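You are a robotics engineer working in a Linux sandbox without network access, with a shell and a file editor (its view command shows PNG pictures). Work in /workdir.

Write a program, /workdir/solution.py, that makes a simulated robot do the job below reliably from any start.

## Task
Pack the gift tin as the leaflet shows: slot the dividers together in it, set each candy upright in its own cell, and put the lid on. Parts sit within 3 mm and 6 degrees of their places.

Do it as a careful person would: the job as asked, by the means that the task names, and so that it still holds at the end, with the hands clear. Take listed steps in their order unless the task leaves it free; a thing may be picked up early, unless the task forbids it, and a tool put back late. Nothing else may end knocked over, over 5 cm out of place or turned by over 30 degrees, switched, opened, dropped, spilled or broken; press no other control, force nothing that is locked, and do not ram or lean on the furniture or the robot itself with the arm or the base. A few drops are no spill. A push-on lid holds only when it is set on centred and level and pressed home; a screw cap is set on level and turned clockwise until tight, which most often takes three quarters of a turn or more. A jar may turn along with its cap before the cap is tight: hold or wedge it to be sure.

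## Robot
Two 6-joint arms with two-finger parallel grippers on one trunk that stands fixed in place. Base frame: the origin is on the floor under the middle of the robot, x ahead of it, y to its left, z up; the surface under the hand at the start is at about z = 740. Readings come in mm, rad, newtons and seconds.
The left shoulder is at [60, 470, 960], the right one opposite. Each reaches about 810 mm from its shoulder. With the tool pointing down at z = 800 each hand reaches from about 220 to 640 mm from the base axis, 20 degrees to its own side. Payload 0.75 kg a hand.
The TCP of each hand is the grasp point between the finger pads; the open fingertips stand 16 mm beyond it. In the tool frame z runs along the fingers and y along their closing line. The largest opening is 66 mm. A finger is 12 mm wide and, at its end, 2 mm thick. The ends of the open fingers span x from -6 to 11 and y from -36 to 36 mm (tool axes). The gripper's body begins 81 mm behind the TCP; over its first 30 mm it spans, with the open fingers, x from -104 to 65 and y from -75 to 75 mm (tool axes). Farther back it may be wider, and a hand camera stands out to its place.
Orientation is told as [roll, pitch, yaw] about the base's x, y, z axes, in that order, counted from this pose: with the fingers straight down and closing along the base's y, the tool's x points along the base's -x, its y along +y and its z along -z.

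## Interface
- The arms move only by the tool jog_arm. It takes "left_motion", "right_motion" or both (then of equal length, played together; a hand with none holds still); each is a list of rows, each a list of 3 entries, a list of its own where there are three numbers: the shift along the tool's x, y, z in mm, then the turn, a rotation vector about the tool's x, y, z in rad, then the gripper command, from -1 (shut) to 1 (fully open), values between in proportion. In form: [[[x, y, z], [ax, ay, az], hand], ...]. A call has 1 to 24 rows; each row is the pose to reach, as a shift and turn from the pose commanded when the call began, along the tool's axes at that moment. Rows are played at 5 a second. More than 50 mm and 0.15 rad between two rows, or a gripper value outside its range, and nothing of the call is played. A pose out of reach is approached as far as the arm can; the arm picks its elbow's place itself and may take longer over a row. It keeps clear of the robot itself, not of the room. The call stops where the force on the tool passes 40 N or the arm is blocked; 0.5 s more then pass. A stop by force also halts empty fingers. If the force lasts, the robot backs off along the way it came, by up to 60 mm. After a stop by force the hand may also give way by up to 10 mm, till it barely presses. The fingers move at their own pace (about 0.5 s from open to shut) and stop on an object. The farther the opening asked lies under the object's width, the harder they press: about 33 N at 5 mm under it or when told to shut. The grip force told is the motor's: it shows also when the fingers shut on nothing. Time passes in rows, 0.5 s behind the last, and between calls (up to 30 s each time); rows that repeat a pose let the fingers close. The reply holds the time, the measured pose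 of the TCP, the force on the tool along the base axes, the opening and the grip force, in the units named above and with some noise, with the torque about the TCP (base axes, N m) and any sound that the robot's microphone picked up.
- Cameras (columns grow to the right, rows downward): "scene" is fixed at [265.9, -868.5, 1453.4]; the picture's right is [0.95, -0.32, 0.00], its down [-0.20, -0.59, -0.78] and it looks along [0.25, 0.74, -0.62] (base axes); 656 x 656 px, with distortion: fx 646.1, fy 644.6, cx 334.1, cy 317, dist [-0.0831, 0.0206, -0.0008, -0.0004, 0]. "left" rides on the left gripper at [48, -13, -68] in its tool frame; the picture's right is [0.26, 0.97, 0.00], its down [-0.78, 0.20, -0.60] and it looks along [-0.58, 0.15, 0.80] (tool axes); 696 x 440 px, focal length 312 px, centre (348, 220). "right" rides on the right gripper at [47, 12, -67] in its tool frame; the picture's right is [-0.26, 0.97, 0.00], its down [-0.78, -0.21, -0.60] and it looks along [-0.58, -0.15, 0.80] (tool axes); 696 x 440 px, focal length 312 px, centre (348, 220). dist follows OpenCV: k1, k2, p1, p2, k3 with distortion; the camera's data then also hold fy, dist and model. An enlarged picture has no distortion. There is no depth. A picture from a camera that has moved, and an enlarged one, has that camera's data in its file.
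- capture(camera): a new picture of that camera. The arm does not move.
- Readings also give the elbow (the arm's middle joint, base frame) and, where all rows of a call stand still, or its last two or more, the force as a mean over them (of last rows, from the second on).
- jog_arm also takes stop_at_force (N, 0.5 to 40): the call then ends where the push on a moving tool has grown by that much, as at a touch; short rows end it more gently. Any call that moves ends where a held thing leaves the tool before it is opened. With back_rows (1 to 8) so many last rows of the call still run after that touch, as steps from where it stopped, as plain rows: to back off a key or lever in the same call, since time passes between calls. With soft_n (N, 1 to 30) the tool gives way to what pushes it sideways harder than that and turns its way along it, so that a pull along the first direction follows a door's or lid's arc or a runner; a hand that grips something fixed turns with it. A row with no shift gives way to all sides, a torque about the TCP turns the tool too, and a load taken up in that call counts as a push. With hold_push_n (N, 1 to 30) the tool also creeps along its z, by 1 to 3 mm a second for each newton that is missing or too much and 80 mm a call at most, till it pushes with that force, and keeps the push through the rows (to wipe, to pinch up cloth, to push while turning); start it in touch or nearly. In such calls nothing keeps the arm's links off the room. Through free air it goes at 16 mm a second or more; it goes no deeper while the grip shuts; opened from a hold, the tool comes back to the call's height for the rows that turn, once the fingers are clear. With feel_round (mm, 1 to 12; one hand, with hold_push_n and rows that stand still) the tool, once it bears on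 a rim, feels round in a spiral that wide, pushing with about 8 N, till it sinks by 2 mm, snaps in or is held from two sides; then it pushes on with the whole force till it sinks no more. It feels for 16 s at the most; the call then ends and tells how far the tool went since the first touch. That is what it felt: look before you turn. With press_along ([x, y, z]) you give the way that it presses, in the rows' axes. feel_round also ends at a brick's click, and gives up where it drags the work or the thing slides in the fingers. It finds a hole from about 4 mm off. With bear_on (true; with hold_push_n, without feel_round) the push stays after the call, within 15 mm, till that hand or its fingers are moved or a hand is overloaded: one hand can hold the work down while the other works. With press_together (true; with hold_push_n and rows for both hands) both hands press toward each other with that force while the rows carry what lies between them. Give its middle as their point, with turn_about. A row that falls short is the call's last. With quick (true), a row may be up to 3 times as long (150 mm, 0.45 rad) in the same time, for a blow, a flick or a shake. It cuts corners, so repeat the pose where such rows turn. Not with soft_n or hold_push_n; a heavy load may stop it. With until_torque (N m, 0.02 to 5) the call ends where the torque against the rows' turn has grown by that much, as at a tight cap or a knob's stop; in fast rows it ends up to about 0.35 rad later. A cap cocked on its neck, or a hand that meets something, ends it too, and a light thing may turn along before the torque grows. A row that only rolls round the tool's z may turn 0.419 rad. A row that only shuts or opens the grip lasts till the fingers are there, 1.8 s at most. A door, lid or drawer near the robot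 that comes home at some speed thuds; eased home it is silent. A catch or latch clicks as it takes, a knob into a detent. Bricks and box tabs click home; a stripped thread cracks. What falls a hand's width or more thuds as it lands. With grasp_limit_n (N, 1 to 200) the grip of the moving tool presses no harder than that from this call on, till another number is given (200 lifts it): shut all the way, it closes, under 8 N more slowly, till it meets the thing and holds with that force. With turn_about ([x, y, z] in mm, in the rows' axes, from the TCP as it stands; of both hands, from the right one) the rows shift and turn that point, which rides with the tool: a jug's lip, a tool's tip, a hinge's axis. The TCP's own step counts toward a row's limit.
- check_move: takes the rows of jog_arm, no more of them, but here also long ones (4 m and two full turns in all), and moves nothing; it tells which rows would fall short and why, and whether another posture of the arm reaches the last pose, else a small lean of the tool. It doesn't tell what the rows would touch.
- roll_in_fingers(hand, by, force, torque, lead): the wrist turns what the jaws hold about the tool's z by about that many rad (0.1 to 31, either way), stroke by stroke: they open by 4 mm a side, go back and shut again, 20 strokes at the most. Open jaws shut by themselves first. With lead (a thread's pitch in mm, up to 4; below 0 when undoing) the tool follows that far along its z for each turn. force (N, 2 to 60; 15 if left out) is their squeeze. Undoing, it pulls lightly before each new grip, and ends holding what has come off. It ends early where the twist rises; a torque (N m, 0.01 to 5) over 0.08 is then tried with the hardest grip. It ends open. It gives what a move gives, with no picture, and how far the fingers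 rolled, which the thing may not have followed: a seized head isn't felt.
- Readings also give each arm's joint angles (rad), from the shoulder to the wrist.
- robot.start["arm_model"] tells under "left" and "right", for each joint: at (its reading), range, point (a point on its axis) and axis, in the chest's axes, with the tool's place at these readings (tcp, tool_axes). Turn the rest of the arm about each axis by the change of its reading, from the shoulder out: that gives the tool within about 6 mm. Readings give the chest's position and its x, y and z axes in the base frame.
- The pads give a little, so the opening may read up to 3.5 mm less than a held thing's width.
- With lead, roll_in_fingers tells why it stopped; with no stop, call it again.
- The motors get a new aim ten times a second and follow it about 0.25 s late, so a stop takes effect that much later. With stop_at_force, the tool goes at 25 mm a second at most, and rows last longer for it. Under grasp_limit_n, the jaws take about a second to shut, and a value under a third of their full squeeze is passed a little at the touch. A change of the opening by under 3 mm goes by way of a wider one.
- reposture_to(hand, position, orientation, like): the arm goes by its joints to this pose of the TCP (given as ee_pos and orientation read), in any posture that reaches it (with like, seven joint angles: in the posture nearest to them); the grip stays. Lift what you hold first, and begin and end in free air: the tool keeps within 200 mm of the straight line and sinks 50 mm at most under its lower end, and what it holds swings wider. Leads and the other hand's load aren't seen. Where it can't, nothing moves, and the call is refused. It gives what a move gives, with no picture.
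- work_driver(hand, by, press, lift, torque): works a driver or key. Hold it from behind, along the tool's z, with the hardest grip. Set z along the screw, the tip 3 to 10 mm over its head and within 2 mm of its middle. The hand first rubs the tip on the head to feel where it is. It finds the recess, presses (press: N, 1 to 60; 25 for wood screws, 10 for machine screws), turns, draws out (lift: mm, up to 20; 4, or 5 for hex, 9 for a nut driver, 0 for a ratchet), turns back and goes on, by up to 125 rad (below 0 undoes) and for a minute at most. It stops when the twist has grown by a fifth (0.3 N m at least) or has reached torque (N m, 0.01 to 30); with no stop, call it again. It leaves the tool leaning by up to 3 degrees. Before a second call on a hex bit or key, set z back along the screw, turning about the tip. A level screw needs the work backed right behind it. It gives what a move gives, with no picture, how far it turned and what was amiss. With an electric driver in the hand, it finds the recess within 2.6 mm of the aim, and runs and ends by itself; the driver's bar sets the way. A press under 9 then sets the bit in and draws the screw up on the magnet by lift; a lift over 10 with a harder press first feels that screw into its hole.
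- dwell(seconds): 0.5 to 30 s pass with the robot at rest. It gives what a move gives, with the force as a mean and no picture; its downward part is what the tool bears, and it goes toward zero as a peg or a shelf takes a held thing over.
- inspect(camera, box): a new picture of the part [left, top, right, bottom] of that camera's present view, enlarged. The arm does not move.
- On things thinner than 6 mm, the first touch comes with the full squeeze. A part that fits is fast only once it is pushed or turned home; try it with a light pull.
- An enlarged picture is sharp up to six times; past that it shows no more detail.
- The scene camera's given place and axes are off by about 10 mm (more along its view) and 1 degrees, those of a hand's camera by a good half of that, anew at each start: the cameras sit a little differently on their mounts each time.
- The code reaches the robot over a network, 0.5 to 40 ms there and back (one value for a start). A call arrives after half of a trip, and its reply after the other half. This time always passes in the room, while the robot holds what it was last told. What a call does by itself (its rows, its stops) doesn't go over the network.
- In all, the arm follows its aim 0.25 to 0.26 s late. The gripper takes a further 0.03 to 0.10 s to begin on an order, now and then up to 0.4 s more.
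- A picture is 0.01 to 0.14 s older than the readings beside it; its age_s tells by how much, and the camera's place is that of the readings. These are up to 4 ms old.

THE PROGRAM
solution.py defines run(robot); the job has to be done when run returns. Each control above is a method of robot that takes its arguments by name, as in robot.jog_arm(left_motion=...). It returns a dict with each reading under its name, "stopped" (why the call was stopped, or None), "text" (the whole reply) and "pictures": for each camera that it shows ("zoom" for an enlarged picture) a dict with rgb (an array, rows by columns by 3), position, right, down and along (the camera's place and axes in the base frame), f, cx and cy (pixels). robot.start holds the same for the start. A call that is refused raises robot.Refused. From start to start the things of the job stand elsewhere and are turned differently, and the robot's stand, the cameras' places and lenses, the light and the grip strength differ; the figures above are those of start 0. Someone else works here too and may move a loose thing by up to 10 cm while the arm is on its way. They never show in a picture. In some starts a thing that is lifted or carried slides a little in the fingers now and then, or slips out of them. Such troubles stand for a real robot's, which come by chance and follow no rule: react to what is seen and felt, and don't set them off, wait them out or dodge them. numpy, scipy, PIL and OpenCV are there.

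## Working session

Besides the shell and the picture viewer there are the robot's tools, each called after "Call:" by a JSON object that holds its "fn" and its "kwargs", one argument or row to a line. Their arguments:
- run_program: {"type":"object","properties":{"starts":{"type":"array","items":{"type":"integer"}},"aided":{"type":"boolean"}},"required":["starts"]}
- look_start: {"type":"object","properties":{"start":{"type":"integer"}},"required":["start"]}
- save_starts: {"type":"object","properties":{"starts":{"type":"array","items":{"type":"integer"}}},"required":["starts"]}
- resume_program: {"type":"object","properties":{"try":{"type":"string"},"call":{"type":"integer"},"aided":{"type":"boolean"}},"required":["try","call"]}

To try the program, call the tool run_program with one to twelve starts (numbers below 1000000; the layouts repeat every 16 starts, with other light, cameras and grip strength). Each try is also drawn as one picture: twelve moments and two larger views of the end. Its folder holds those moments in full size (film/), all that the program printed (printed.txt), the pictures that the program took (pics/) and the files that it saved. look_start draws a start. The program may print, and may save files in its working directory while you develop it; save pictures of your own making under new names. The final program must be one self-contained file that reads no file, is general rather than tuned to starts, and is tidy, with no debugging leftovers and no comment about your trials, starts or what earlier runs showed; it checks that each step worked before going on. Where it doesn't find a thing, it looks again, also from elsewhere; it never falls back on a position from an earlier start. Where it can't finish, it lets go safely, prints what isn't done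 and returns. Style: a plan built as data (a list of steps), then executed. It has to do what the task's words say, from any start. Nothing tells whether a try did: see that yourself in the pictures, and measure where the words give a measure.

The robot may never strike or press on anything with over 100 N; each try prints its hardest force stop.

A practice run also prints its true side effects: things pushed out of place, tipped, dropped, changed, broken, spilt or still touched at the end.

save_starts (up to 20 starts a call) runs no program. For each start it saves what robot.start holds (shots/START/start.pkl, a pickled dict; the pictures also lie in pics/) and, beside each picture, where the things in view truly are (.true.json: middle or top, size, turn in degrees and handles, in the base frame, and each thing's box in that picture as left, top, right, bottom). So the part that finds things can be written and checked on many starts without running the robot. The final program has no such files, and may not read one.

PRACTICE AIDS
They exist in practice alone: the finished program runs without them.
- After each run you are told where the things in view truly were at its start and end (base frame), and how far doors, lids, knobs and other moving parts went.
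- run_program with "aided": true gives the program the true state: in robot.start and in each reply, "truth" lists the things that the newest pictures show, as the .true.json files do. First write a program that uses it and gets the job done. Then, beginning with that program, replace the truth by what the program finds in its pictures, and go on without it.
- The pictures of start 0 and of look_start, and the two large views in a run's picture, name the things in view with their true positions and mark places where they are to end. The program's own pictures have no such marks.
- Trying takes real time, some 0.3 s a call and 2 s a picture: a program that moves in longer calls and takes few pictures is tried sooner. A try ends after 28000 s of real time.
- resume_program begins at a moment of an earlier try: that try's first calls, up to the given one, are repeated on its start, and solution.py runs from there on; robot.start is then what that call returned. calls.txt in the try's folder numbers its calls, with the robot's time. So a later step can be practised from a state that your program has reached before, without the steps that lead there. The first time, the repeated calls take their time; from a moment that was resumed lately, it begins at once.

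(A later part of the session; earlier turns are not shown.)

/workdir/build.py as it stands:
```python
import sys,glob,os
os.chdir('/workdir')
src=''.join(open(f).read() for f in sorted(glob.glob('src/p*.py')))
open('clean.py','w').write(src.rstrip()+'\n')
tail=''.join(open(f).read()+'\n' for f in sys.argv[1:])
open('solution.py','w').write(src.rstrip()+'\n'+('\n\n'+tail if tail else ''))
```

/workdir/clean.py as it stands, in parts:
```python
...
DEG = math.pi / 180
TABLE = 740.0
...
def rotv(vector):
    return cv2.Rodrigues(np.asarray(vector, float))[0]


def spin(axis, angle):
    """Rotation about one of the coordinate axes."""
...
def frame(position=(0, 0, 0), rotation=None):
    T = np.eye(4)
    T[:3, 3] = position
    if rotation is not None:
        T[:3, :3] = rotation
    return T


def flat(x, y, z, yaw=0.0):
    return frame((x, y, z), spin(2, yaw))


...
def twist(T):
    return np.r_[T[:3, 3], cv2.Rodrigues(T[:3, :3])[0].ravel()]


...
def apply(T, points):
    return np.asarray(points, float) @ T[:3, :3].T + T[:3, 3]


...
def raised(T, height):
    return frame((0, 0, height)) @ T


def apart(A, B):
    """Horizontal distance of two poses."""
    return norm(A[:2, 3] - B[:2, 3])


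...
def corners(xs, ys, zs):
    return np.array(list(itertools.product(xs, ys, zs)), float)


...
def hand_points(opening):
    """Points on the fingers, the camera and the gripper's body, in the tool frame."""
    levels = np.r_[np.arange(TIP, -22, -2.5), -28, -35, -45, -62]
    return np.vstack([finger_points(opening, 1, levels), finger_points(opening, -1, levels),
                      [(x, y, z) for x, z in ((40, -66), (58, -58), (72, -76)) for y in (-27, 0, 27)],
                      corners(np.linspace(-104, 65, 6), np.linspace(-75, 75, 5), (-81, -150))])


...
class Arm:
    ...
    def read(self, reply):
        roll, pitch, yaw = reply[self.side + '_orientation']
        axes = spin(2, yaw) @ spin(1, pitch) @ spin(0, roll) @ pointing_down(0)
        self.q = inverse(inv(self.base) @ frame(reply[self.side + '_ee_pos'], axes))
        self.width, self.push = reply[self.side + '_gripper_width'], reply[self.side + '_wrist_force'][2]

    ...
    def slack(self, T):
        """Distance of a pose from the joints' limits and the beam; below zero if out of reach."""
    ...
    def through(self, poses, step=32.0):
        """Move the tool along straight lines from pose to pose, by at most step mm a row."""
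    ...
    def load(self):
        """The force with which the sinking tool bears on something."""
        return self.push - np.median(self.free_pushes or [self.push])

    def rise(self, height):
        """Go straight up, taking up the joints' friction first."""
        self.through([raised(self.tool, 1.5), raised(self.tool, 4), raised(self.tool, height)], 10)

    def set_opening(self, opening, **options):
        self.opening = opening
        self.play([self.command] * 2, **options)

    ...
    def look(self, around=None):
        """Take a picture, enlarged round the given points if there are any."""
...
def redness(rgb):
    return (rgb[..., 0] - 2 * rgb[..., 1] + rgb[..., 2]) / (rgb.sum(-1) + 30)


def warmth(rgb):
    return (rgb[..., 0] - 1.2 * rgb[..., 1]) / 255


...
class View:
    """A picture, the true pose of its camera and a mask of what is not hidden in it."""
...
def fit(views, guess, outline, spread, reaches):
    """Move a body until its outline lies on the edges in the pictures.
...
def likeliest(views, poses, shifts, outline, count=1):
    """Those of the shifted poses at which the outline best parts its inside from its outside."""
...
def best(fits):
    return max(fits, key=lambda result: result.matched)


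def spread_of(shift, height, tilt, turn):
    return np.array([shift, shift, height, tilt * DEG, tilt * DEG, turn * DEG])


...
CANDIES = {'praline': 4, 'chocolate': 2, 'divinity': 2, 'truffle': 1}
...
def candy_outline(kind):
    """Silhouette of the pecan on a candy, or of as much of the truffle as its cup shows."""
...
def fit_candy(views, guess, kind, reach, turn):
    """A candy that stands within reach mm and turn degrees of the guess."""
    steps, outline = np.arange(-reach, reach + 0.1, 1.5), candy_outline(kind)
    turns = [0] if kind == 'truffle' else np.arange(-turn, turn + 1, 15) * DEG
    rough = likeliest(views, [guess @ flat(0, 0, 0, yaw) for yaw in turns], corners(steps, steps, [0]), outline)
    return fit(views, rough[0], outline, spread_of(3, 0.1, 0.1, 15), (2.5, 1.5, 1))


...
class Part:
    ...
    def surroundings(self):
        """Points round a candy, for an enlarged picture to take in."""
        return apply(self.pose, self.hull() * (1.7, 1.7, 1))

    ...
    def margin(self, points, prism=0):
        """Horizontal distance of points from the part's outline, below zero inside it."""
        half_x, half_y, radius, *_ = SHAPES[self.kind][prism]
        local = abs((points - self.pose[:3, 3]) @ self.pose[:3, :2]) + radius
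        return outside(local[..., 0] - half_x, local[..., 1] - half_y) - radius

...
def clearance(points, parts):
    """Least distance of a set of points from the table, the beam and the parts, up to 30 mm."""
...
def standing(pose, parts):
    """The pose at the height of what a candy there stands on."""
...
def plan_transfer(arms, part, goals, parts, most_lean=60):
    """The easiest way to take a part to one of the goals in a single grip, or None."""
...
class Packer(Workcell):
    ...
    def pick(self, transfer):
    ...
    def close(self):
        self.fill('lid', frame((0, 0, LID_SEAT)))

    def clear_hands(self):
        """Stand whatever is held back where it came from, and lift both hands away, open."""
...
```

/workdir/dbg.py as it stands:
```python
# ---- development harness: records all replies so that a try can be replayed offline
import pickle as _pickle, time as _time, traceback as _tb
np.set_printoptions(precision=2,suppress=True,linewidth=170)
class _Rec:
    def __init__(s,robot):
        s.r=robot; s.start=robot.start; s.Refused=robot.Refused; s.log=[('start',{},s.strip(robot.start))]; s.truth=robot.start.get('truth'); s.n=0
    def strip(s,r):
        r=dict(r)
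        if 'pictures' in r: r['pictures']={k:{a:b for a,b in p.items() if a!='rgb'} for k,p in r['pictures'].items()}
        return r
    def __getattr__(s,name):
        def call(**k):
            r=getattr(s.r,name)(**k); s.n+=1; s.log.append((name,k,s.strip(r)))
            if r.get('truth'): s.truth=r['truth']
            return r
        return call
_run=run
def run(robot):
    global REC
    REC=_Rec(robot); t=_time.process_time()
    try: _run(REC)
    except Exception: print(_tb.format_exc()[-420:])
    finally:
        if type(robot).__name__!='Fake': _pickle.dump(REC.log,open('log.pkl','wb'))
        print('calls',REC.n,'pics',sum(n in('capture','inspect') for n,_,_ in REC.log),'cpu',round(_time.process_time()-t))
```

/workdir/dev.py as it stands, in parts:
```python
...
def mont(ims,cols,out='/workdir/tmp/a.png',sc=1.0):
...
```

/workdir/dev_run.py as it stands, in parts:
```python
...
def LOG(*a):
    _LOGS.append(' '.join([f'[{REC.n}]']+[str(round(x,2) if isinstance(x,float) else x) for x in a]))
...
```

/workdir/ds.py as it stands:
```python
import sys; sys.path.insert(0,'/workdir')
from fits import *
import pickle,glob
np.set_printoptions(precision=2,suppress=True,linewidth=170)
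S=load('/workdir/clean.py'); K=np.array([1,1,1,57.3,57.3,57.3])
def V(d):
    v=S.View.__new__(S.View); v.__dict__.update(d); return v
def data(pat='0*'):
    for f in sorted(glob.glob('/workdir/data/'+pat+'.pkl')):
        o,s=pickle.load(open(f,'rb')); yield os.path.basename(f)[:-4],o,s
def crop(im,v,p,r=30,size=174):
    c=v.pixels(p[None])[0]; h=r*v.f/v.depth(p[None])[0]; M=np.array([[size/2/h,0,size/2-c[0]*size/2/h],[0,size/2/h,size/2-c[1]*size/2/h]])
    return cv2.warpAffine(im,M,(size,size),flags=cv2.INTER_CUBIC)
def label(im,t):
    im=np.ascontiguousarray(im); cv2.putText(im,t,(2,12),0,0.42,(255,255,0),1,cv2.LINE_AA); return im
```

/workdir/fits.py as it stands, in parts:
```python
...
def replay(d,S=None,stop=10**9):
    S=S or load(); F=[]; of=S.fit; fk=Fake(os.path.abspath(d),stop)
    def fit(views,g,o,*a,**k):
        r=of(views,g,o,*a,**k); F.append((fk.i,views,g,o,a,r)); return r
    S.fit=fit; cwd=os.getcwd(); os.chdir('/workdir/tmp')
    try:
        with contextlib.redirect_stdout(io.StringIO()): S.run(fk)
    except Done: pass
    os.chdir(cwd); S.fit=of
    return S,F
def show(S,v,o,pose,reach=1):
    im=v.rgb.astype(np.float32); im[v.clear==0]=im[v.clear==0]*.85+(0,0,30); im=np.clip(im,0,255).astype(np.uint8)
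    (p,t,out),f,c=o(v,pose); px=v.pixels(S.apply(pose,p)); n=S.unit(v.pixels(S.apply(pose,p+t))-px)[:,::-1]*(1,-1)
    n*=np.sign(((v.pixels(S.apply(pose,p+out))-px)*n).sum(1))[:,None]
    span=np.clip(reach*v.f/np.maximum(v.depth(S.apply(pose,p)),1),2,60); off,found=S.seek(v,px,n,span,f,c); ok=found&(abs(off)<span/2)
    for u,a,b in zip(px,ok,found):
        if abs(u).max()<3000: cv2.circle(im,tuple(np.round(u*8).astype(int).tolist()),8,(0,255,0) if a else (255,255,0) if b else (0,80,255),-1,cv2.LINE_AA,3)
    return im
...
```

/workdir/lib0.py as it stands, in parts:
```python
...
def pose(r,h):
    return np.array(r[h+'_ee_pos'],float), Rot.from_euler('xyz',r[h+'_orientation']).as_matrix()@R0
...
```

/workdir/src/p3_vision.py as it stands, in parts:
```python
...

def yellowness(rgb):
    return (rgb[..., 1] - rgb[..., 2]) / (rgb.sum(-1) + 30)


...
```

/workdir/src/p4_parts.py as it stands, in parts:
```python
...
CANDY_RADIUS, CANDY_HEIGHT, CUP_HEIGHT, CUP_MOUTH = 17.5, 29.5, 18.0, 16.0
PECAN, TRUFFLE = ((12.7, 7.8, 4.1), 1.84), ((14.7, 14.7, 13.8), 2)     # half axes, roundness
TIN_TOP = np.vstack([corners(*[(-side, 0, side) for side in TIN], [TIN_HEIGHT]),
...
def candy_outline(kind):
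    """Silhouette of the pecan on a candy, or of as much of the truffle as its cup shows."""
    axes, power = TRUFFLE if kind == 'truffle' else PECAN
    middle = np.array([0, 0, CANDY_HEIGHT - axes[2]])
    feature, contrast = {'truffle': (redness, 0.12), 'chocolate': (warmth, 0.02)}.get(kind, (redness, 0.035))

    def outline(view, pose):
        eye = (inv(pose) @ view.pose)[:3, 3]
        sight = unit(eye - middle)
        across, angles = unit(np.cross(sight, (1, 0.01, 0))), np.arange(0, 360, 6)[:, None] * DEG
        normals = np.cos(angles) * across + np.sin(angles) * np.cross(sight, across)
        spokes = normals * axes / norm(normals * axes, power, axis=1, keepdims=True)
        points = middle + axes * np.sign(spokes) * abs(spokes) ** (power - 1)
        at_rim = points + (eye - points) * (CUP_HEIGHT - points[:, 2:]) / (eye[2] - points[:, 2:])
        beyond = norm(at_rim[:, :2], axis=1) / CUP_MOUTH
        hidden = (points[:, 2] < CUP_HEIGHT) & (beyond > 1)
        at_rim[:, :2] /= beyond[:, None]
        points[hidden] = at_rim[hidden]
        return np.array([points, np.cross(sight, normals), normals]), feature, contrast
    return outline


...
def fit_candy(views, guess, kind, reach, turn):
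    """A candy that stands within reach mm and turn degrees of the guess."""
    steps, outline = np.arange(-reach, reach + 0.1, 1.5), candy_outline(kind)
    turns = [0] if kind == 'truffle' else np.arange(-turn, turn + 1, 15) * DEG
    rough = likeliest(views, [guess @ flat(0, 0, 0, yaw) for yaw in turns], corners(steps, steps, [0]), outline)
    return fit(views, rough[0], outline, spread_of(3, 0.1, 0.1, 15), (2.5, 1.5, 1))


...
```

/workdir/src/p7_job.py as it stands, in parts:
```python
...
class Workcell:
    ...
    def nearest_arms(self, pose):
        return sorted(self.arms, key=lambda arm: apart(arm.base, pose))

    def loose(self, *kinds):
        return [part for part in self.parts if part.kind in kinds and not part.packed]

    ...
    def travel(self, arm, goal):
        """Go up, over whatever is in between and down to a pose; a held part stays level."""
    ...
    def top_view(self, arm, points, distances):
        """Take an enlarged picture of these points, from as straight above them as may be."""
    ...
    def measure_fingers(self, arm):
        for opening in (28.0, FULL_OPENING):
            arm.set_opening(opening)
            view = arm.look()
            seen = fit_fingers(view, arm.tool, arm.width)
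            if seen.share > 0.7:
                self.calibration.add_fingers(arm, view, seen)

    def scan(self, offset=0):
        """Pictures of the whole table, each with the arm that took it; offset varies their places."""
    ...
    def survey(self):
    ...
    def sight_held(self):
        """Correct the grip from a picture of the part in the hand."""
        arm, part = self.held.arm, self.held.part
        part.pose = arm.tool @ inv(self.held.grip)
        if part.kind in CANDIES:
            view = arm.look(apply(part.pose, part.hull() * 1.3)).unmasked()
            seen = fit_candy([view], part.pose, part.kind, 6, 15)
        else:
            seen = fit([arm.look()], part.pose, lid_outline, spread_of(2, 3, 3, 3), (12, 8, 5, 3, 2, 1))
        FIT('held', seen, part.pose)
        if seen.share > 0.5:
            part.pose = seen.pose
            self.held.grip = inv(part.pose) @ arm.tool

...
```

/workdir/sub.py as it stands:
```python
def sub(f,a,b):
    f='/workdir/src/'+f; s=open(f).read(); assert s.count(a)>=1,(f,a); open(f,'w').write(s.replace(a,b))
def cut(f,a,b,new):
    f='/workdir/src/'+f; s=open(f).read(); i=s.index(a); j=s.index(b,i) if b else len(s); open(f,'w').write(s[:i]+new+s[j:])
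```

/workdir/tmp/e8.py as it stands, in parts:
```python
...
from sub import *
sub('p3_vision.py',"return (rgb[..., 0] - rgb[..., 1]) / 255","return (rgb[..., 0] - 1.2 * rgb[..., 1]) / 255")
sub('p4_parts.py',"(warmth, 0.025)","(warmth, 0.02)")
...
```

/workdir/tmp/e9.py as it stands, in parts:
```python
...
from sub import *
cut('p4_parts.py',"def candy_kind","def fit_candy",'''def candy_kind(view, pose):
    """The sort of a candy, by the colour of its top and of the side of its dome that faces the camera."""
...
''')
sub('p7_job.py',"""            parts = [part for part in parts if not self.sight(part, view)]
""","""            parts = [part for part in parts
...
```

```bash
cd /workdir && cat > tmp/g1.py <<'E'
import sys; sys.path.insert(0,'/workdir')
from ds import *
D=pickle.load(open('/workdir/tmp/truffle.pkl','rb')); D.sort(key=lambda e:e['matched']/max(1,e['insight'])); ims=[]
for e in D[:12]:
    v=V(e['view']); ims.append(label(crop(show(S,v,S.candy_outline('truffle'),e['pose']),v,e['pose'][:3,3]+(0,0,15),22,232),f"{e['run'][-2:]} {e['call']} {e['what']} z{e['pose'][2,3]:.0f}"))
mont(ims,6)
for r in (14.2,14.7,15.0,15.3,15.6):
  for h in (13.8,14.6):
    S.TRUFFLE=((r,r,h),2); sh=np.array([S.fit_candy([V(e['view'])],e['guess'],'truffle',12,30).share for e in D]); held=np.array([e['what']=='held' for e in D])
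    print(r,h,np.percentile(sh[~held],[0,10,50]),np.percentile(sh[held],[0,10,50]))
E
python tmp/g1.py
```

```text
14.2 13.8 [0.45 0.52 0.62] [0.27 0.32 0.45]
14.2 14.6 [0.45 0.48 0.6 ] [0.25 0.32 0.43]
14.7 13.8 [0.43 0.65 0.93] [0.4  0.53 0.67]
14.7 14.6 [0.45 0.67 0.92] [0.45 0.5  0.62]
15.0 13.8 [0.52 0.62 0.9 ] [0.52 0.61 0.75]
15.0 14.6 [0.47 0.58 0.9 ] [0.47 0.6  0.7 ]
15.3 13.8 [0.45 0.55 0.63] [0.55 0.62 0.72]
15.3 14.6 [0.42 0.55 0.67] [0.53 0.67 0.77]
15.6 13.8 [0.37 0.42 0.58] [0.33 0.38 0.52]
15.6 14.6 [0.37 0.4  0.57] [0.42 0.47 0.6 ]
```

View /workdir/tmp/a.png

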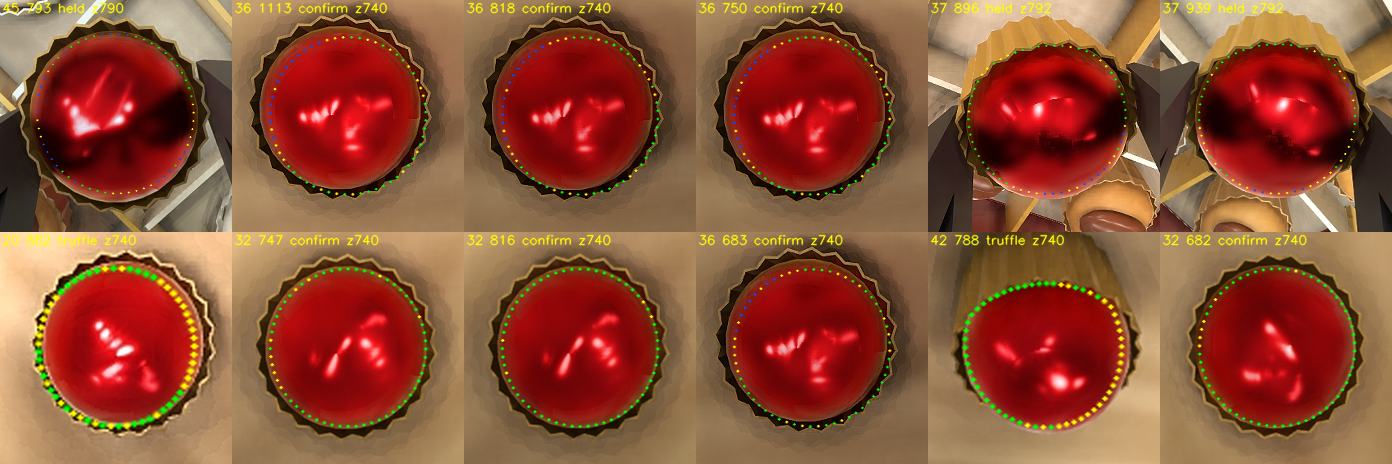

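```bash
cd /workdir && cat > tmp/g2.py <<'E'
import sys; sys.path.insert(0,'/workdir')
from ds import *
D=pickle.load(open('/workdir/tmp/truffle.pkl','rb')); held=np.array([e['what']=='held' for e in D]); co=S.candy_outline
for e in D: e['v']=V(e['view']); e['v'].rgb=e['v'].rgb.astype(np.float32)
S.View.colour=lambda s,p: cv2.remap(s.rgb,p.astype(np.float32),None,cv2.INTER_LINEAR,borderMode=cv2.BORDER_REPLICATE)
def test(name,f,c,r,h=14.2):
    S.TRUFFLE=((r,r,h),2); S.candy_outline=lambda k:(lambda v,p,o=co(k):(o(v,p)[0],f,c))
    A=[S.fit_candy([e['v']],e['guess'],'truffle',12,30) for e in D]; B=[S.fit_candy([e['v']],e['guess']@S.frame((2.2,-0.8,0)),'truffle',12,30) for e in D]
    sh=np.array([a.share for a in A]); d=np.array([S.apart(a.pose,b.pose) for a,b in zip(A,B)])
    print(name,r,np.percentile(sh[~held],[0,10,50]),np.percentile(sh[held],[0,10,50]),'jit',np.sort(d)[-3:])
for clip,c in ((0.15,0.04),(0.25,0.06),(0.35,0.08)):
    for r in (15.0,15.3,15.6): test('red%.2f'%clip,lambda x:np.minimum(S.redness(x),clip),c,r)
for r in (15.0,15.3,15.6): test('mix',lambda x:np.minimum(S.redness(x),0.25)+np.clip(S.warmth(x),0,0.25),0.1,r)
E
python tmp/g2.py
```

```text
red0.15 15.0 [0.38 0.47 0.72] [0.47 0.63 0.82] jit [1.65 1.71 1.94]
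red0.15 15.3 [0.47 0.63 0.87] [0.8  0.8  0.92] jit [1.35 1.35 1.6 ]
red0.15 15.6 [0.43 0.6  0.78] [0.58 0.7  0.83] jit [1.17 1.29 1.65]
red0.25 15.0 [0.52 0.57 0.9 ] [0.48 0.69 0.87] jit [1.51 1.54 2.86]
red0.25 15.3 [0.57 0.62 0.73] [0.65 0.78 0.9 ] jit [1.2 1.3 1.4]
red0.25 15.6 [0.38 0.45 0.72] [0.53 0.54 0.75] jit [1.71 1.78 1.81]
red0.35 15.0 [0.48 0.62 0.92] [0.65 0.72 0.85] jit [1.58 1.62 1.76]
red0.35 15.3 [0.52 0.55 0.68] [0.65 0.77 0.85] jit [1.55 1.7  1.99]
red0.35 15.6 [0.37 0.4  0.67] [0.5  0.53 0.67] jit [1.97 2.29 2.38]
mix 15.0 [0.42 0.6  0.93] [0.53 0.64 0.8 ] jit [1.35 1.37 1.54]
mix 15.3 [0.58 0.68 0.87] [0.7  0.77 0.95] jit [1.15 1.36 2.07]
mix 15.6 [0.43 0.52 0.72] [0.53 0.62 0.82] jit [1.63 1.64 1.65]
```

```bash
cd /workdir && python - <<'E'
s=open('tmp/g2.py').read(); i=s.index('for clip,c in')
s=s[:i]+'''of=S.fit
for reach in ((3,2.5,2.5),(3,2,1.8)):
  S.fit=lambda v,g,o,s,r: of(v,g,o,s,reach); print(reach)
  for r in (15.0,15.3):
    test('red',S.redness,0.12,r); test('red.25',lambda x:np.minimum(S.redness(x),0.25),0.06,r); test('mix',lambda x:np.minimum(S.redness(x),0.25)+np.clip(S.warmth(x),0,0.25),0.1,r)
'''
open('tmp/g2.py','w').write(s)
E
python tmp/g2.py; cat > tmp/g3.py <<'E'
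import sys; sys.path.insert(0,'/workdir')
from ds import *
D=pickle.load(open('/workdir/tmp/held_lid.pkl','rb')); ims=[]
for e in D:
    if e['matched']/e['insight']>.75 or (e['run'][-2:]=='44' and e['call'] in(899,903,920)): continue
    v=V(e['view']); r=S.likeliest([v],[e['guess']@S.frame(rotation=S.spin(1,a*S.DEG)) for a in range(-6,7,2)],S.corners([0],[0],np.arange(-12,5.)),S.lid_outline,3)
    f=S.best(S.fit([v],g,S.lid_outline,S.spread_of(2,4,3,3),(12,8,5,3,2,1)) for g in r)
    f2=S.best(S.fit([v],e['guess']@S.frame((0,0,z)),S.lid_outline,S.spread_of(2,4,3,3),(12,8,5,3,2,1)) for z in (0,-4,-8))
    print(e['run'],e['call'],'%.2f'%(e['matched']/e['insight']),round(f.share,2),S.twist(S.inv(e['guess'])@f.pose)*K,round(f2.share,2),S.twist(S.inv(e['guess'])@f2.pose)*K); ims.append(label(show(S,v,S.lid_outline,f2.pose),str(e['call'])))
mont(ims[:4],2)
E
python tmp/g3.py
```

```text
(3, 2.5, 2.5)
red 15.0 [0.78 0.82 0.98] [0.78 0.83 0.88] jit [1.14 1.2  1.42]
red.25 15.0 [0.78 0.87 0.98] [0.97 0.97 0.98] jit [1.25 1.36 2.33]
mix 15.0 [0.85 0.87 1.  ] [0.93 0.96 1.  ] jit [1.1  1.17 1.23]
red 15.3 [0.58 0.78 0.95] [0.75 0.8  0.88] jit [1.86 1.88 2.02]
red.25 15.3 [0.77 0.93 1.  ] [0.97 0.97 1.  ] jit [0.94 1.03 1.23]
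mix 15.3 [0.78 0.97 1.  ] [0.98 0.99 1.  ] jit [0.93 0.97 1.38]
(3, 2, 1.8)
red 15.0 [0.63 0.75 0.93] [0.73 0.76 0.87] jit [1.18 1.28 1.48]
red.25 15.0 [0.73 0.8  0.97] [0.87 0.95 0.97] jit [1.33 1.37 2.57]
mix 15.0 [0.7  0.77 0.98] [0.67 0.92 0.98] jit [1.23 1.31 1.38]
red 15.3 [0.57 0.68 0.87] [0.68 0.72 0.87] jit [1.83 1.88 1.97]
red.25 15.3 [0.67 0.83 0.93] [0.93 0.97 0.98] jit [1.14 1.15 1.31]
mix 15.3 [0.78 0.88 0.97] [0.97 0.97 1.  ] jit [1.08 1.15 1.97]
030_start28 1014 0.31 0.34 [ 0.42  0.01 -1.45  0.36 -0.85 -0.09] 0.31 [ 0.34  0.28 -0.95  0.06 -0.31 -0.01]
033_start33 1124 0.74 0.75 [ 0.27 -0.07 -2.71 -0.01 -4.04  0.69] 0.75 [ 0.03 -0.07 -2.73 -0.02 -3.99  0.73]
033_start33 1150 0.69 0.69 [ 0.04 -0.24  0.02 -0.37 -0.87  0.3 ] 0.7 [ 0.04 -0.24  0.01 -0.38 -0.84  0.31]
033_start44 880 0.44 0.99 [-0.08  0.01 -6.7   0.11  0.25  0.92] 0.99 [-0.07  0.03 -6.69  0.12  0.26  0.91]
033_start44 897 0.38 0.93 [ 0.34  0.17 -6.33  0.71 -0.68 -0.28] 0.93 [ 0.39  0.25 -6.31  0.69 -0.64 -0.29]
033_start44 922 0.49 0.97 [ 0.31 -0.2  -6.17  0.42 -0.4  -0.27] 0.97 [ 0.38 -0.08 -6.15  0.39 -0.35 -0.28]
033_start44 926 0.64 0.99 [ 0.17 -0.22 -6.19  0.44 -0.46 -0.32] 0.99 [ 0.18 -0.2  -6.18  0.44 -0.45 -0.33]
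```

View /workdir/tmp/a.png

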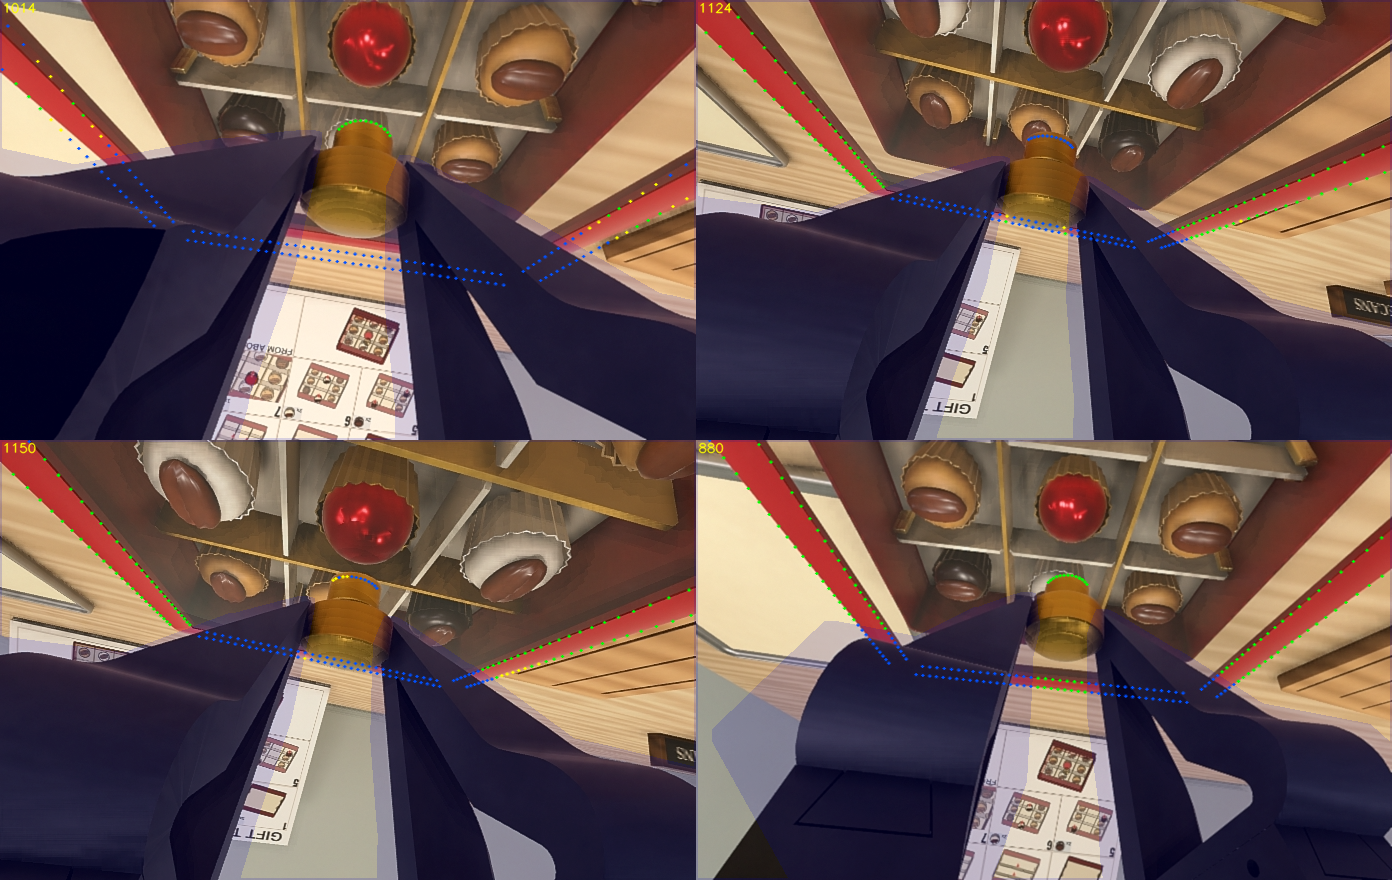

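```bash
cd /workdir && cat > tmp/ed1.py <<'E'
import sys; sys.path.insert(0,'/workdir')
from sub import *
sub('p4_parts.py',"((14.7, 14.7, 13.8), 2)","((15.3, 15.3, 14.2), 2)")
sub('p4_parts.py',"{'truffle': (redness, 0.12),","{'truffle': (crimson, 0.1),")
sub('p3_vision.py',"def yellowness(rgb):","""def crimson(rgb):
    return np.minimum(redness(rgb), 0.25) + np.clip(warmth(rgb), 0, 0.25)


def yellowness(rgb):""")
sub('p4_parts.py',"spread_of(3, 0.1, 0.1, 15), (2.5, 1.5, 1))","spread_of(3, 0.1, 0.1, 15), (3, 2.2, 2.2) if kind == 'truffle' else (2.5, 1.5, 1))")
sub('p7_job.py',"""            seen = fit([arm.look()], part.pose, lid_outline, spread_of(2, 3, 3, 3), (12, 8, 5, 3, 2, 1))
""","""            view = arm.look()
            slips = [raised(arm.tool @ frame(rotation=spin(1, swing * DEG)) @ inv(self.held.grip), -drop)
                     for drop in (0, 4, 8) for swing in (0, -7, 7)]
            seen = best(fit([view], guess, lid_outline, spread_of(2, 3, 3, 3), (12, 8, 5, 3, 2, 1)) for guess in slips)
""")
E
python tmp/ed1.py && python build.py && cat tmp/d2.py | head -30; time python tmp/d2.py 2>&1 | tail -30 | cut -c1-200
```

```text
import sys; sys.path.insert(0,'/workdir')
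from ds import *
from tmp.d1 import compare,KIND
S.LOG=lambda *a:0
ims=[]
for n,o,s in list(data('03*'))[int(sys.argv[1])::2]:
    for e in s:
        others=[S.Part(*p) for p in e['parts'] if p[2] is not None or p[0] not in S.CANDIES and not ('divider' in p[0] and e['call']>400) and not (p[0]=='rack' and e['call']>400)]
        C=S.find_candies([V(v) for v in e['views']],others)
        out=[x for x in compare([(p.kind,p.pose,p.place) for p in others+C],e['truth'],e['parts'][0][1]) if not any(k in x for k in('divider','rack','lid','tray'))]
        print(n[2:3],n[-2:],e['call'],len(C),'; '.join(out),flush=True)
real	1m2.992s
user	0m0.647s
sys	0m19.027s
```

```bash
cd /workdir && sed -i "s/for n,o,s in list(data('03\*'))\[int(sys.argv\[1\])::2\]:/for n,o,s in data(sys.argv[1]):/; s/    for e in s:/    for e in s[:2]:/" tmp/d2.py && (python tmp/d2.py '033_start3*' > tmp/o1.txt 2>&1 & python tmp/d2.py '033_start4*' > tmp/o2.txt 2>&1; wait; cat tmp/o1.txt tmp/o2.txt | cut -c1-200)
```

```text
3 33 95 9 
3 35 95 9 
3 35 246 9 
3 36 98 9 
3 36 677 5 MISS praline [ 445. -145.  760.] t142
3 37 101 9 
3 37 193 9 
3 39 97 9 
3 39 696 5 
3 40 98 9 
3 41 97 9 
3 41 802 9 
3 42 99 9 
3 42 472 9 
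3 43 100 9 
3 44 96 9 
3 45 97 9 
3 47 96 9 
```

```bash
cd /workdir && cat > tmp/exp_drop.py <<'E'
def pk(v):
    s=dict(v.__dict__); s['rgb']=np.array(v.rgb,np.uint8); return s
def run(robot):
    P=Packer(robot); P.survey(); rng=np.random.default_rng(int(abs(P.tin.pose[0,3]*100))); close=[]; T={}
    NAME={'praline':'praline','chocolate':'chocolate','divinity':'divinity','truffle':'truffle'}
    try:
        for candy in list(P.loose(*CANDIES)):
            try:
                t=None
                for _ in range(60):
                    spot=standing(flat(rng.uniform(300,620),rng.uniform(-400,250),TABLE),P.parts)
                    if min(p.margin(spot[:3,3]) for p in P.parts if p is not candy and p.kind!='tray')>45:
                        t=plan_transfer(P.arms,candy,[spot@flat(0,0,0,y) for y in range(6)],P.parts,25)
                        if t: break
                if not t: continue
                P.pick(t); arm=t.arm; top=raised(t.goal@t.grip,rng.uniform(55,75)); P.travel(arm,top)
                opts=[frame(top[:3,3],rotv(spin(2,a)[:,0]*rng.uniform(35,55)*DEG)@top[:3,:3]) for a in rng.uniform(0,6.28,12)]
                opts=[o for o in opts if arm.slack(o)>0.05 and clearance(apply(o,hand_points(66.)),P.parts[:0]+[p for p in P.parts if p is not candy])>15]
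                if opts: arm.through(opts[:1])
                arm.set_opening(66.); P.held=None; arm.rise(50); arm.look()
                c=[x for x in REC.truth if candy.kind in x['name']]
                x=min(c,key=lambda x:norm(np.array(x['centre'][:2])-top[:2,3])); candy.pose=standing(flat(*x['centre'][:2],TABLE),P.parts)
                LOG('dropped',candy.kind,x['centre'],x.get('tilt'),'from',top[:2,3])
                aim=Part(candy.kind,frame((*rng.uniform(-6,6,2),0))@candy.pose); a=P.nearest_arms(candy.pose)[0]
                v=P.top_view(a,aim.surroundings(),(200,260)); close.append(dict(kind=candy.kind,view=pk(v),truth=REC.truth,guess=aim.pose,parts=[(p.kind,p.pose,p.place) for p in P.parts if p is not candy]))
            except Trouble as e:
                LOG('TROUBLE',e); P.clear_hands()
        n=len(REC.log); shots=P.scan()
        for _,_,r in REC.log[n:]:
            for t in r.get('truth') or []: T[(t['name'],tuple(np.round(t['centre'])))]=t
        _pk.dump(dict(close=close,views=[pk(v) for _,v in shots],truth=list(T.values()),parts=[(p.kind,p.pose,p.place) for p in P.parts]),open('drop.pkl','wb'))
    finally:
        open('notes.txt','w').write('\n'.join(_LOGS)+'\n')
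E
python build.py dev_run.py tmp/exp_drop.py dbg.py
```

```text
(no output)
```

Call:
{"fn": "run_program", "kwargs": {
  "starts": [48,50,53,55,58,60],
  "aided": true
}}

```text
start 48: the program ran to its end; ended at 637 s after 352 calls; force stops 0; side effects: none; picture: runs/034_start48/film.png
truly, at the start (base frame, mm): gift tin middle [433.0, -62.0, 761.0], turned -175.0 degrees; short divider middle [373.0, 235.0, 756.0], turned 26.0 degrees; long divider middle [391.0, 199.0, 756.0], turned 26.0 degrees; short divider middle [409.0, 163.0, 756.0], turned 26.0 degrees; long divider middle [426.0, 128.0, 756.0], turned 26.0 degrees; pecan praline middle [280.0, -129.0, 755.0], turned 19.0 degrees; divinity candy middle [620.0, -111.0, 755.0], turned 171.0 degrees; pecan chocolate middle [330.0, -189.0, 755.0], turned 9.0 degrees; pecan praline middle [623.0, -277.0, 755.0], turned 93.0 degrees; foil truffle middle [613.0, -176.0, 755.0], turned 64.0 degrees; pecan praline middle [405.0, -375.0, 759.0], turned -55.0 degrees; pecan chocolate middle [668.0, -411.0, 755.0], turned 76.0 degrees; divinity candy middle [313.0, -318.0, 755.0], turned -92.0 degrees; pecan praline middle [697.0, -480.0, 755.0], turned 6.0 degrees; window lid middle [630.0, 202.0, 759.0], turned -90.0 degrees; divider block middle [400.0, 181.0, 747.0], turned -64.0 degrees
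truly, at the end (base frame, mm): gift tin middle [433.0, -62.0, 761.0], turned -175.0 degrees; short divider middle [373.0, 235.0, 756.0], turned 26.0 degrees; long divider middle [391.0, 199.0, 756.0], turned 26.0 degrees; short divider middle [409.0, 163.0, 756.0], turned 26.0 degrees; long divider middle [426.0, 128.0, 756.0], turned 26.0 degrees; pecan praline middle [295.0, -254.0, 755.0], turned 1.0 degrees; divinity candy middle [473.0, -206.0, 755.0], turned -147.0 degrees; pecan chocolate middle [478.0, -365.0, 759.0], turned 6.0 degrees; pecan praline middle [429.0, -210.0, 755.0], turned 176.0 degrees; foil truffle middle [426.0, -304.0, 760.0], turned 99.0 degrees; pecan praline middle [503.0, -264.0, 762.0], turned 4.0 degrees; pecan chocolate middle [450.0, -336.0, 759.0], turned 0.0 degrees; divinity candy middle [594.0, -204.0, 755.0], turned 172.0 degrees; pecan praline middle [526.0, -209.0, 755.0], turned 112.0 degrees; window lid middle [630.0, 202.0, 759.0], turned -90.0 degrees; ball cap middle [345.0, 585.0, 751.0], turned 90.0 degrees
calls 352 pics 95 cpu 21

start 50: the program ran to its end; ended at 555 s after 315 calls; force stops 0; side effects: none; picture: runs/034_start50/film.png
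truly, at the start (base frame, mm): gift tin middle [392.0, -86.0, 761.0], turned 18.0 degrees; short divider middle [373.0, 211.0, 756.0], turned 5.0 degrees; long divider middle [377.0, 171.0, 756.0], turned 5.0 degrees; short divider middle [381.0, 131.0, 756.0], turned 5.0 degrees; long divider middle [384.0, 91.0, 756.0], turned 5.0 degrees; pecan praline middle [454.0, -222.0, 755.0], turned 0.0 degrees; divinity candy middle [615.0, -273.0, 755.0], turned -50.0 degrees; pecan chocolate middle [608.0, -72.0, 755.0], turned 155.0 degrees; pecan praline middle [395.0, -377.0, 759.0], turned 92.0 degrees; foil truffle middle [681.0, -291.0, 755.0], turned 152.0 degrees; pecan praline middle [596.0, -434.0, 755.0], turned -165.0 degrees; pecan chocolate middle [602.0, -185.0, 755.0], turned 75.0 degrees; divinity candy middle [666.0, -153.0, 755.0], turned -120.0 degrees; pecan praline middle [420.0, -458.0, 759.0], turned 146.0 degrees; window lid middle [610.0, 182.0, 759.0], turned -89.0 degrees; divider block middle [379.0, 151.0, 747.0], turned -85.0 degrees
truly, at the end (base frame, mm): gift tin middle [392.0, -86.0, 761.0], turned 18.0 degrees; short divider middle [373.0, 211.0, 756.0], turned 5.0 degrees; long divider middle [377.0, 171.0, 756.0], turned 5.0 degrees; short divider middle [381.0, 131.0, 756.0], turned 5.0 degrees; long divider middle [384.0, 91.0, 756.0], turned 5.0 degrees; pecan praline middle [598.0, -278.0, 755.0], turned -124.0 degrees; divinity candy middle [315.0, -289.0, 759.0], turned 58.0 degrees; pecan chocolate middle [608.0, -72.0, 755.0], turned 155.0 degrees; pecan praline middle [460.0, -253.0, 762.0], turned 7.0 degrees; foil truffle middle [578.0, -204.0, 755.0], turned -153.0 degrees; pecan praline middle [654.0, -443.0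, 755.0], turned -163.0 degrees; pecan chocolate middle [533.0, -305.0, 755.0], turned 2.0 degrees; divinity candy middle [666.0, -153.0, 755.0], turned -120.0 degrees; pecan praline middle [436.0, -391.0, 760.0], turned 180.0 degrees; window lid middle [610.0, 182.0, 759.0], turned -89.0 degrees; end board middle [475.0, 602.0, 812.0], turned -90.0 degrees
calls 315 pics 100 cpu 23

start 53: the program ran to its end; ended at 541 s after 308 calls; force stops 0; side effects: gt praline3 on the floor; picture: runs/034_start53/film.png
truly, at the start (base frame, mm): gift tin middle [494.0, 68.0, 761.0], turned -93.0 degrees; short divider middle [395.0, 380.0, 756.0], turned -6.0 degrees; long divider middle [391.0, 340.0, 756.0], turned -6.0 degrees; short divider middle [387.0, 300.0, 756.0], turned -6.0 degrees; long divider middle [383.0, 261.0, 756.0], turned -6.0 degrees; pecan praline middle [555.0, -110.0, 759.0], turned -41.0 degrees; divinity candy middle [621.0, 66.0, 755.0], turned -156.0 degrees; pecan chocolate middle [346.0, 123.0, 755.0], turned -93.0 degrees; pecan praline middle [371.0, 181.0, 755.0], turned -3.0 degrees; foil truffle middle [389.0, -173.0, 755.0], turned -92.0 degrees; pecan praline middle [376.0, -88.0, 755.0], turned 98.0 degrees; pecan chocolate middle [314.0, -121.0, 755.0], turned 41.0 degrees; divinity candy middle [561.0, -202.0, 759.0], turned -167.0 degrees; pecan praline middle [287.0, -3.0, 755.0], turned -138.0 degrees; window lid middle [633.0, 359.0, 759.0], turned -79.0 degrees; divider block middle [389.0, 320.0, 747.0], turned -96.0 degrees
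truly, at the end (base frame, mm): gift tin middle [494.0, 68.0, 761.0], turned -93.0 degrees; short divider middle [395.0, 380.0, 756.0], turned -6.0 degrees; long divider middle [391.0, 340.0, 756.0], turned -6.0 degrees; short divider middle [387.0, 300.0, 756.0], turned -6.0 degrees; long divider middle [383.0, 261.0, 756.0], turned -6.0 degrees; pecan praline middle [322.0, -310.0, 755.0], turned -1.0 degrees; divinity candy middle [621.0, 66.0, 755.0], turned -156.0 degrees; pecan chocolate middle [582.0, -291.0, 759.0], turned 114.0 degrees; pecan praline middle [350.0, 26.0, 757.0], turned -44.0 degrees; foil truffle middle [321.0, -203.0, 755.0], turned -93.0 degrees; pecan praline middle [529.0, 190.0, 755.0], turned 180.0 degrees; pecan chocolate middle [394.0, -361.0, 757.0], turned -51.0 degrees; divinity candy middle [366.0, -92.0, 755.0], turned -179.0 degrees; window lid middle [633.0, 359.0, 759.0], turned -79.0 degrees; candy tray middle [550.0, -200.0, 744.0], turned -94.0 degrees; divider block middle [389.0, 320.0, 747.0], turned -96.0 degrees
calls 308 pics 90 cpu 22

start 55: the program ran to its end; ended at 580 s after 331 calls; force stops 0; side effects: none; picture: runs/034_start55/film.png
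truly, at the start (base frame, mm): gift tin middle [561.0, 142.0, 761.0], turned -180.0 degrees; short divider middle [424.0, 405.0, 756.0], turned -20.0 degrees; long divider middle [410.0, 367.0, 756.0], turned -20.0 degrees; short divider middle [397.0, 329.0, 756.0], turned -20.0 degrees; long divider middle [383.0, 292.0, 756.0], turned -20.0 degrees; divinity candy middle [654.0, -320.0, 755.0], turned 134.0 degrees; pecan chocolate middle [386.0, 111.0, 755.0], turned -65.0 degrees; pecan praline middle [535.0, -158.0, 759.0], turned -110.0 degrees; foil truffle middle [316.0, 69.0, 755.0], turned -164.0 degrees; pecan praline middle [314.0, -74.0, 755.0], turned 98.0 degrees; pecan chocolate middle [598.0, 1.0, 755.0], turned 25.0 degrees; divinity candy middle [572.0, -89.0, 759.0], turned 3.0 degrees; pecan praline middle [685.0, -229.0, 755.0], turned -56.0 degrees; window lid middle [734.0, 407.0, 759.0], turned -4.0 degrees; divider block middle [404.0, 348.0, 747.0], turned -110.0 degrees
truly, at the end (base frame, mm): gift tin middle [561.0, 142.0, 761.0], turned -180.0 degrees; short divider middle [424.0, 405.0, 756.0], turned -20.0 degrees; long divider middle [410.0, 367.0, 756.0], turned -20.0 degrees; short divider middle [397.0, 329.0, 756.0], turned -20.0 degrees; long divider middle [383.0, 292.0, 756.0], turned -20.0 degrees; pecan praline middle [454.0, 25.0, 755.0], turned 51.0 degrees; divinity candy middle [495.0, -268.0, 761.0], turned -173.0 degrees; pecan chocolate middle [363.0, 160.0, 755.0], turned 17.0 degrees; pecan praline middle [412.0, -168.0, 759.0], turned -180.0 degrees; foil truffle middle [517.0, -138.0, 759.0], turned -163.0 degrees; pecan praline middle [528.0, -345.0, 755.0], turned -13.0 degrees; pecan chocolate middle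 [598.0, 1.0, 755.0], turned 25.0 degrees; divinity candy middle [508.0, -70.0, 759.0], turned -9.0 degrees; pecan praline middle [366.0, 101.0, 755.0], turned 20.0 degrees; window lid middle [734.0, 407.0, 759.0], turned -4.0 degrees; candy tray middle [473.0, -169.0, 744.0], turned -90.0 degrees
calls 331 pics 92 cpu 19

start 58: the program ran to its end; ended at 586 s after 347 calls; force stops 0; side effects: none; picture: runs/034_start58/film.png
truly, at the start (base frame, mm): gift tin middle [594.0, 73.0, 761.0], turned -168.0 degrees; short divider middle [420.0, 399.0, 756.0], turned -5.0 degrees; long divider middle [417.0, 359.0, 756.0], turned -5.0 degrees; short divider middle [413.0, 319.0, 756.0], turned -5.0 degrees; long divider middle [410.0, 279.0, 756.0], turned -5.0 degrees; pecan praline middle [341.0, -247.0, 755.0], turned -172.0 degrees; divinity candy middle [538.0, -368.0, 755.0], turned -53.0 degrees; pecan chocolate middle [437.0, 43.0, 755.0], turned 165.0 degrees; pecan praline middle [651.0, -352.0, 755.0], turned -138.0 degrees; foil truffle middle [635.0, -93.0, 755.0], turned 101.0 degrees; pecan praline middle [284.0, -276.0, 755.0], turned -152.0 degrees; pecan chocolate middle [432.0, -277.0, 759.0], turned -96.0 degrees; divinity candy middle [466.0, -143.0, 759.0], turned -126.0 degrees; pecan praline middle [400.0, 135.0, 755.0], turned -40.0 degrees; window lid middle [734.0, 319.0, 759.0], turned -114.0 degrees; divider block middle [415.0, 339.0, 747.0], turned -95.0 degrees
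truly, at the end (base frame, mm): gift tin middle [594.0, 73.0, 761.0], turned -168.0 degrees; short divider middle [420.0, 399.0, 756.0], turned -5.0 degrees; long divider middle [417.0, 359.0, 756.0], turned -5.0 degrees; short divider middle [413.0, 319.0, 756.0], turned -5.0 degrees; long divider middle [410.0, 279.0, 756.0], turned -5.0 degrees; pecan praline middle [615.0, -135.0, 755.0], turned 45.0 degrees; divinity candy middle [575.0, -250.0, 761.0], turned 139.0 degrees; pecan chocolate middle [413.0, 146.0, 755.0], turned -178.0 degrees; pecan praline middle [632.0, -384.0, 756.0], turned -138.0 degrees; foil truffle middle [635.0, -93.0, 755.0], turned 101.0 degrees; pecan praline middle [311.0, 49.0, 755.0], turned 106.0 degrees; pecan chocolate middle [433.0, -275.0, 759.0], turned -95.0 degrees; divinity candy middle [374.0, -367.0, 757.0], turned -176.0 degrees; pecan praline middle [358.0, 194.0, 755.0], turned -1.0 degrees; window lid middle [734.0, 319.0, 759.0], turned -114.0 degrees; blue flavor card middle [431.0, 638.0, 766.0], turned -90.0 degrees
calls 347 pics 90 cpu 19

start 60: the program ran to its end; ended at 500 s after 312 calls; force stops 0; side effects: none; picture: runs/034_start60/film.png
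truly, at the start (base frame, mm): gift tin middle [547.0, 132.0, 761.0], turned -86.0 degrees; short divider middle [418.0, 416.0, 756.0], turned -11.0 degrees; long divider middle [410.0, 377.0, 756.0], turned -11.0 degrees; short divider middle [403.0, 337.0, 756.0], turned -11.0 degrees; long divider middle [395.0, 298.0, 756.0], turned -11.0 degrees; pecan praline middle [297.0, -177.0, 755.0], turned 169.0 degrees; divinity candy middle [321.0, -98.0, 755.0], turned 2.0 degrees; pecan chocolate middle [352.0, 66.0, 755.0], turned 50.0 degrees; pecan praline middle [551.0, -8.0, 755.0], turned 16.0 degrees; foil truffle middle [658.0, -251.0, 755.0], turned -148.0 degrees; pecan praline middle [314.0, -31.0, 755.0], turned -95.0 degrees; pecan chocolate middle [416.0, 81.0, 755.0], turned 165.0 degrees; divinity candy middle [316.0, -308.0, 755.0], turned 141.0 degrees; pecan praline middle [442.0, -142.0, 759.0], turned -130.0 degrees; window lid middle [689.0, 352.0, 759.0], turned 91.0 degrees; divider block middle [406.0, 357.0, 747.0], turned -101.0 degrees
truly, at the end (base frame, mm): gift tin middle [547.0, 132.0, 761.0], turned -86.0 degrees; short divider middle [418.0, 416.0, 756.0], turned -11.0 degrees; long divider middle [410.0, 377.0, 756.0], turned -11.0 degrees; short divider middle [403.0, 337.0, 756.0], turned -11.0 degrees; long divider middle [395.0, 298.0, 756.0], turned -11.0 degrees; pecan praline middle [477.0, -246.0, 759.0], turned 179.0 degrees; divinity candy middle [318.0, -12.0, 755.0], turned 6.0 degrees; pecan chocolate middle [556.0, -34.0, 756.0], turned 95.0 degrees; pecan praline middle [550.0, -2.0, 755.0], turned 16.0 degrees; foil truffle middle [498.0, -76.0, 759.0], turned -86.0 degrees; pecan praline middle [464.0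, -37.0, 755.0], turned 162.0 degrees; pecan chocolate middle [456.0, -145.0, 759.0], turned -180.0 degrees; divinity candy middle [570.0, -362.0, 755.0], turned 174.0 degrees; pecan praline middle [515.0, -337.0, 755.0], turned 161.0 degrees; window lid middle [689.0, 352.0, 759.0], turned 91.0 degrees; candy tray middle [475.0, -170.0, 744.0], turned -90.0 degrees
calls 312 pics 92 cpu 19
```

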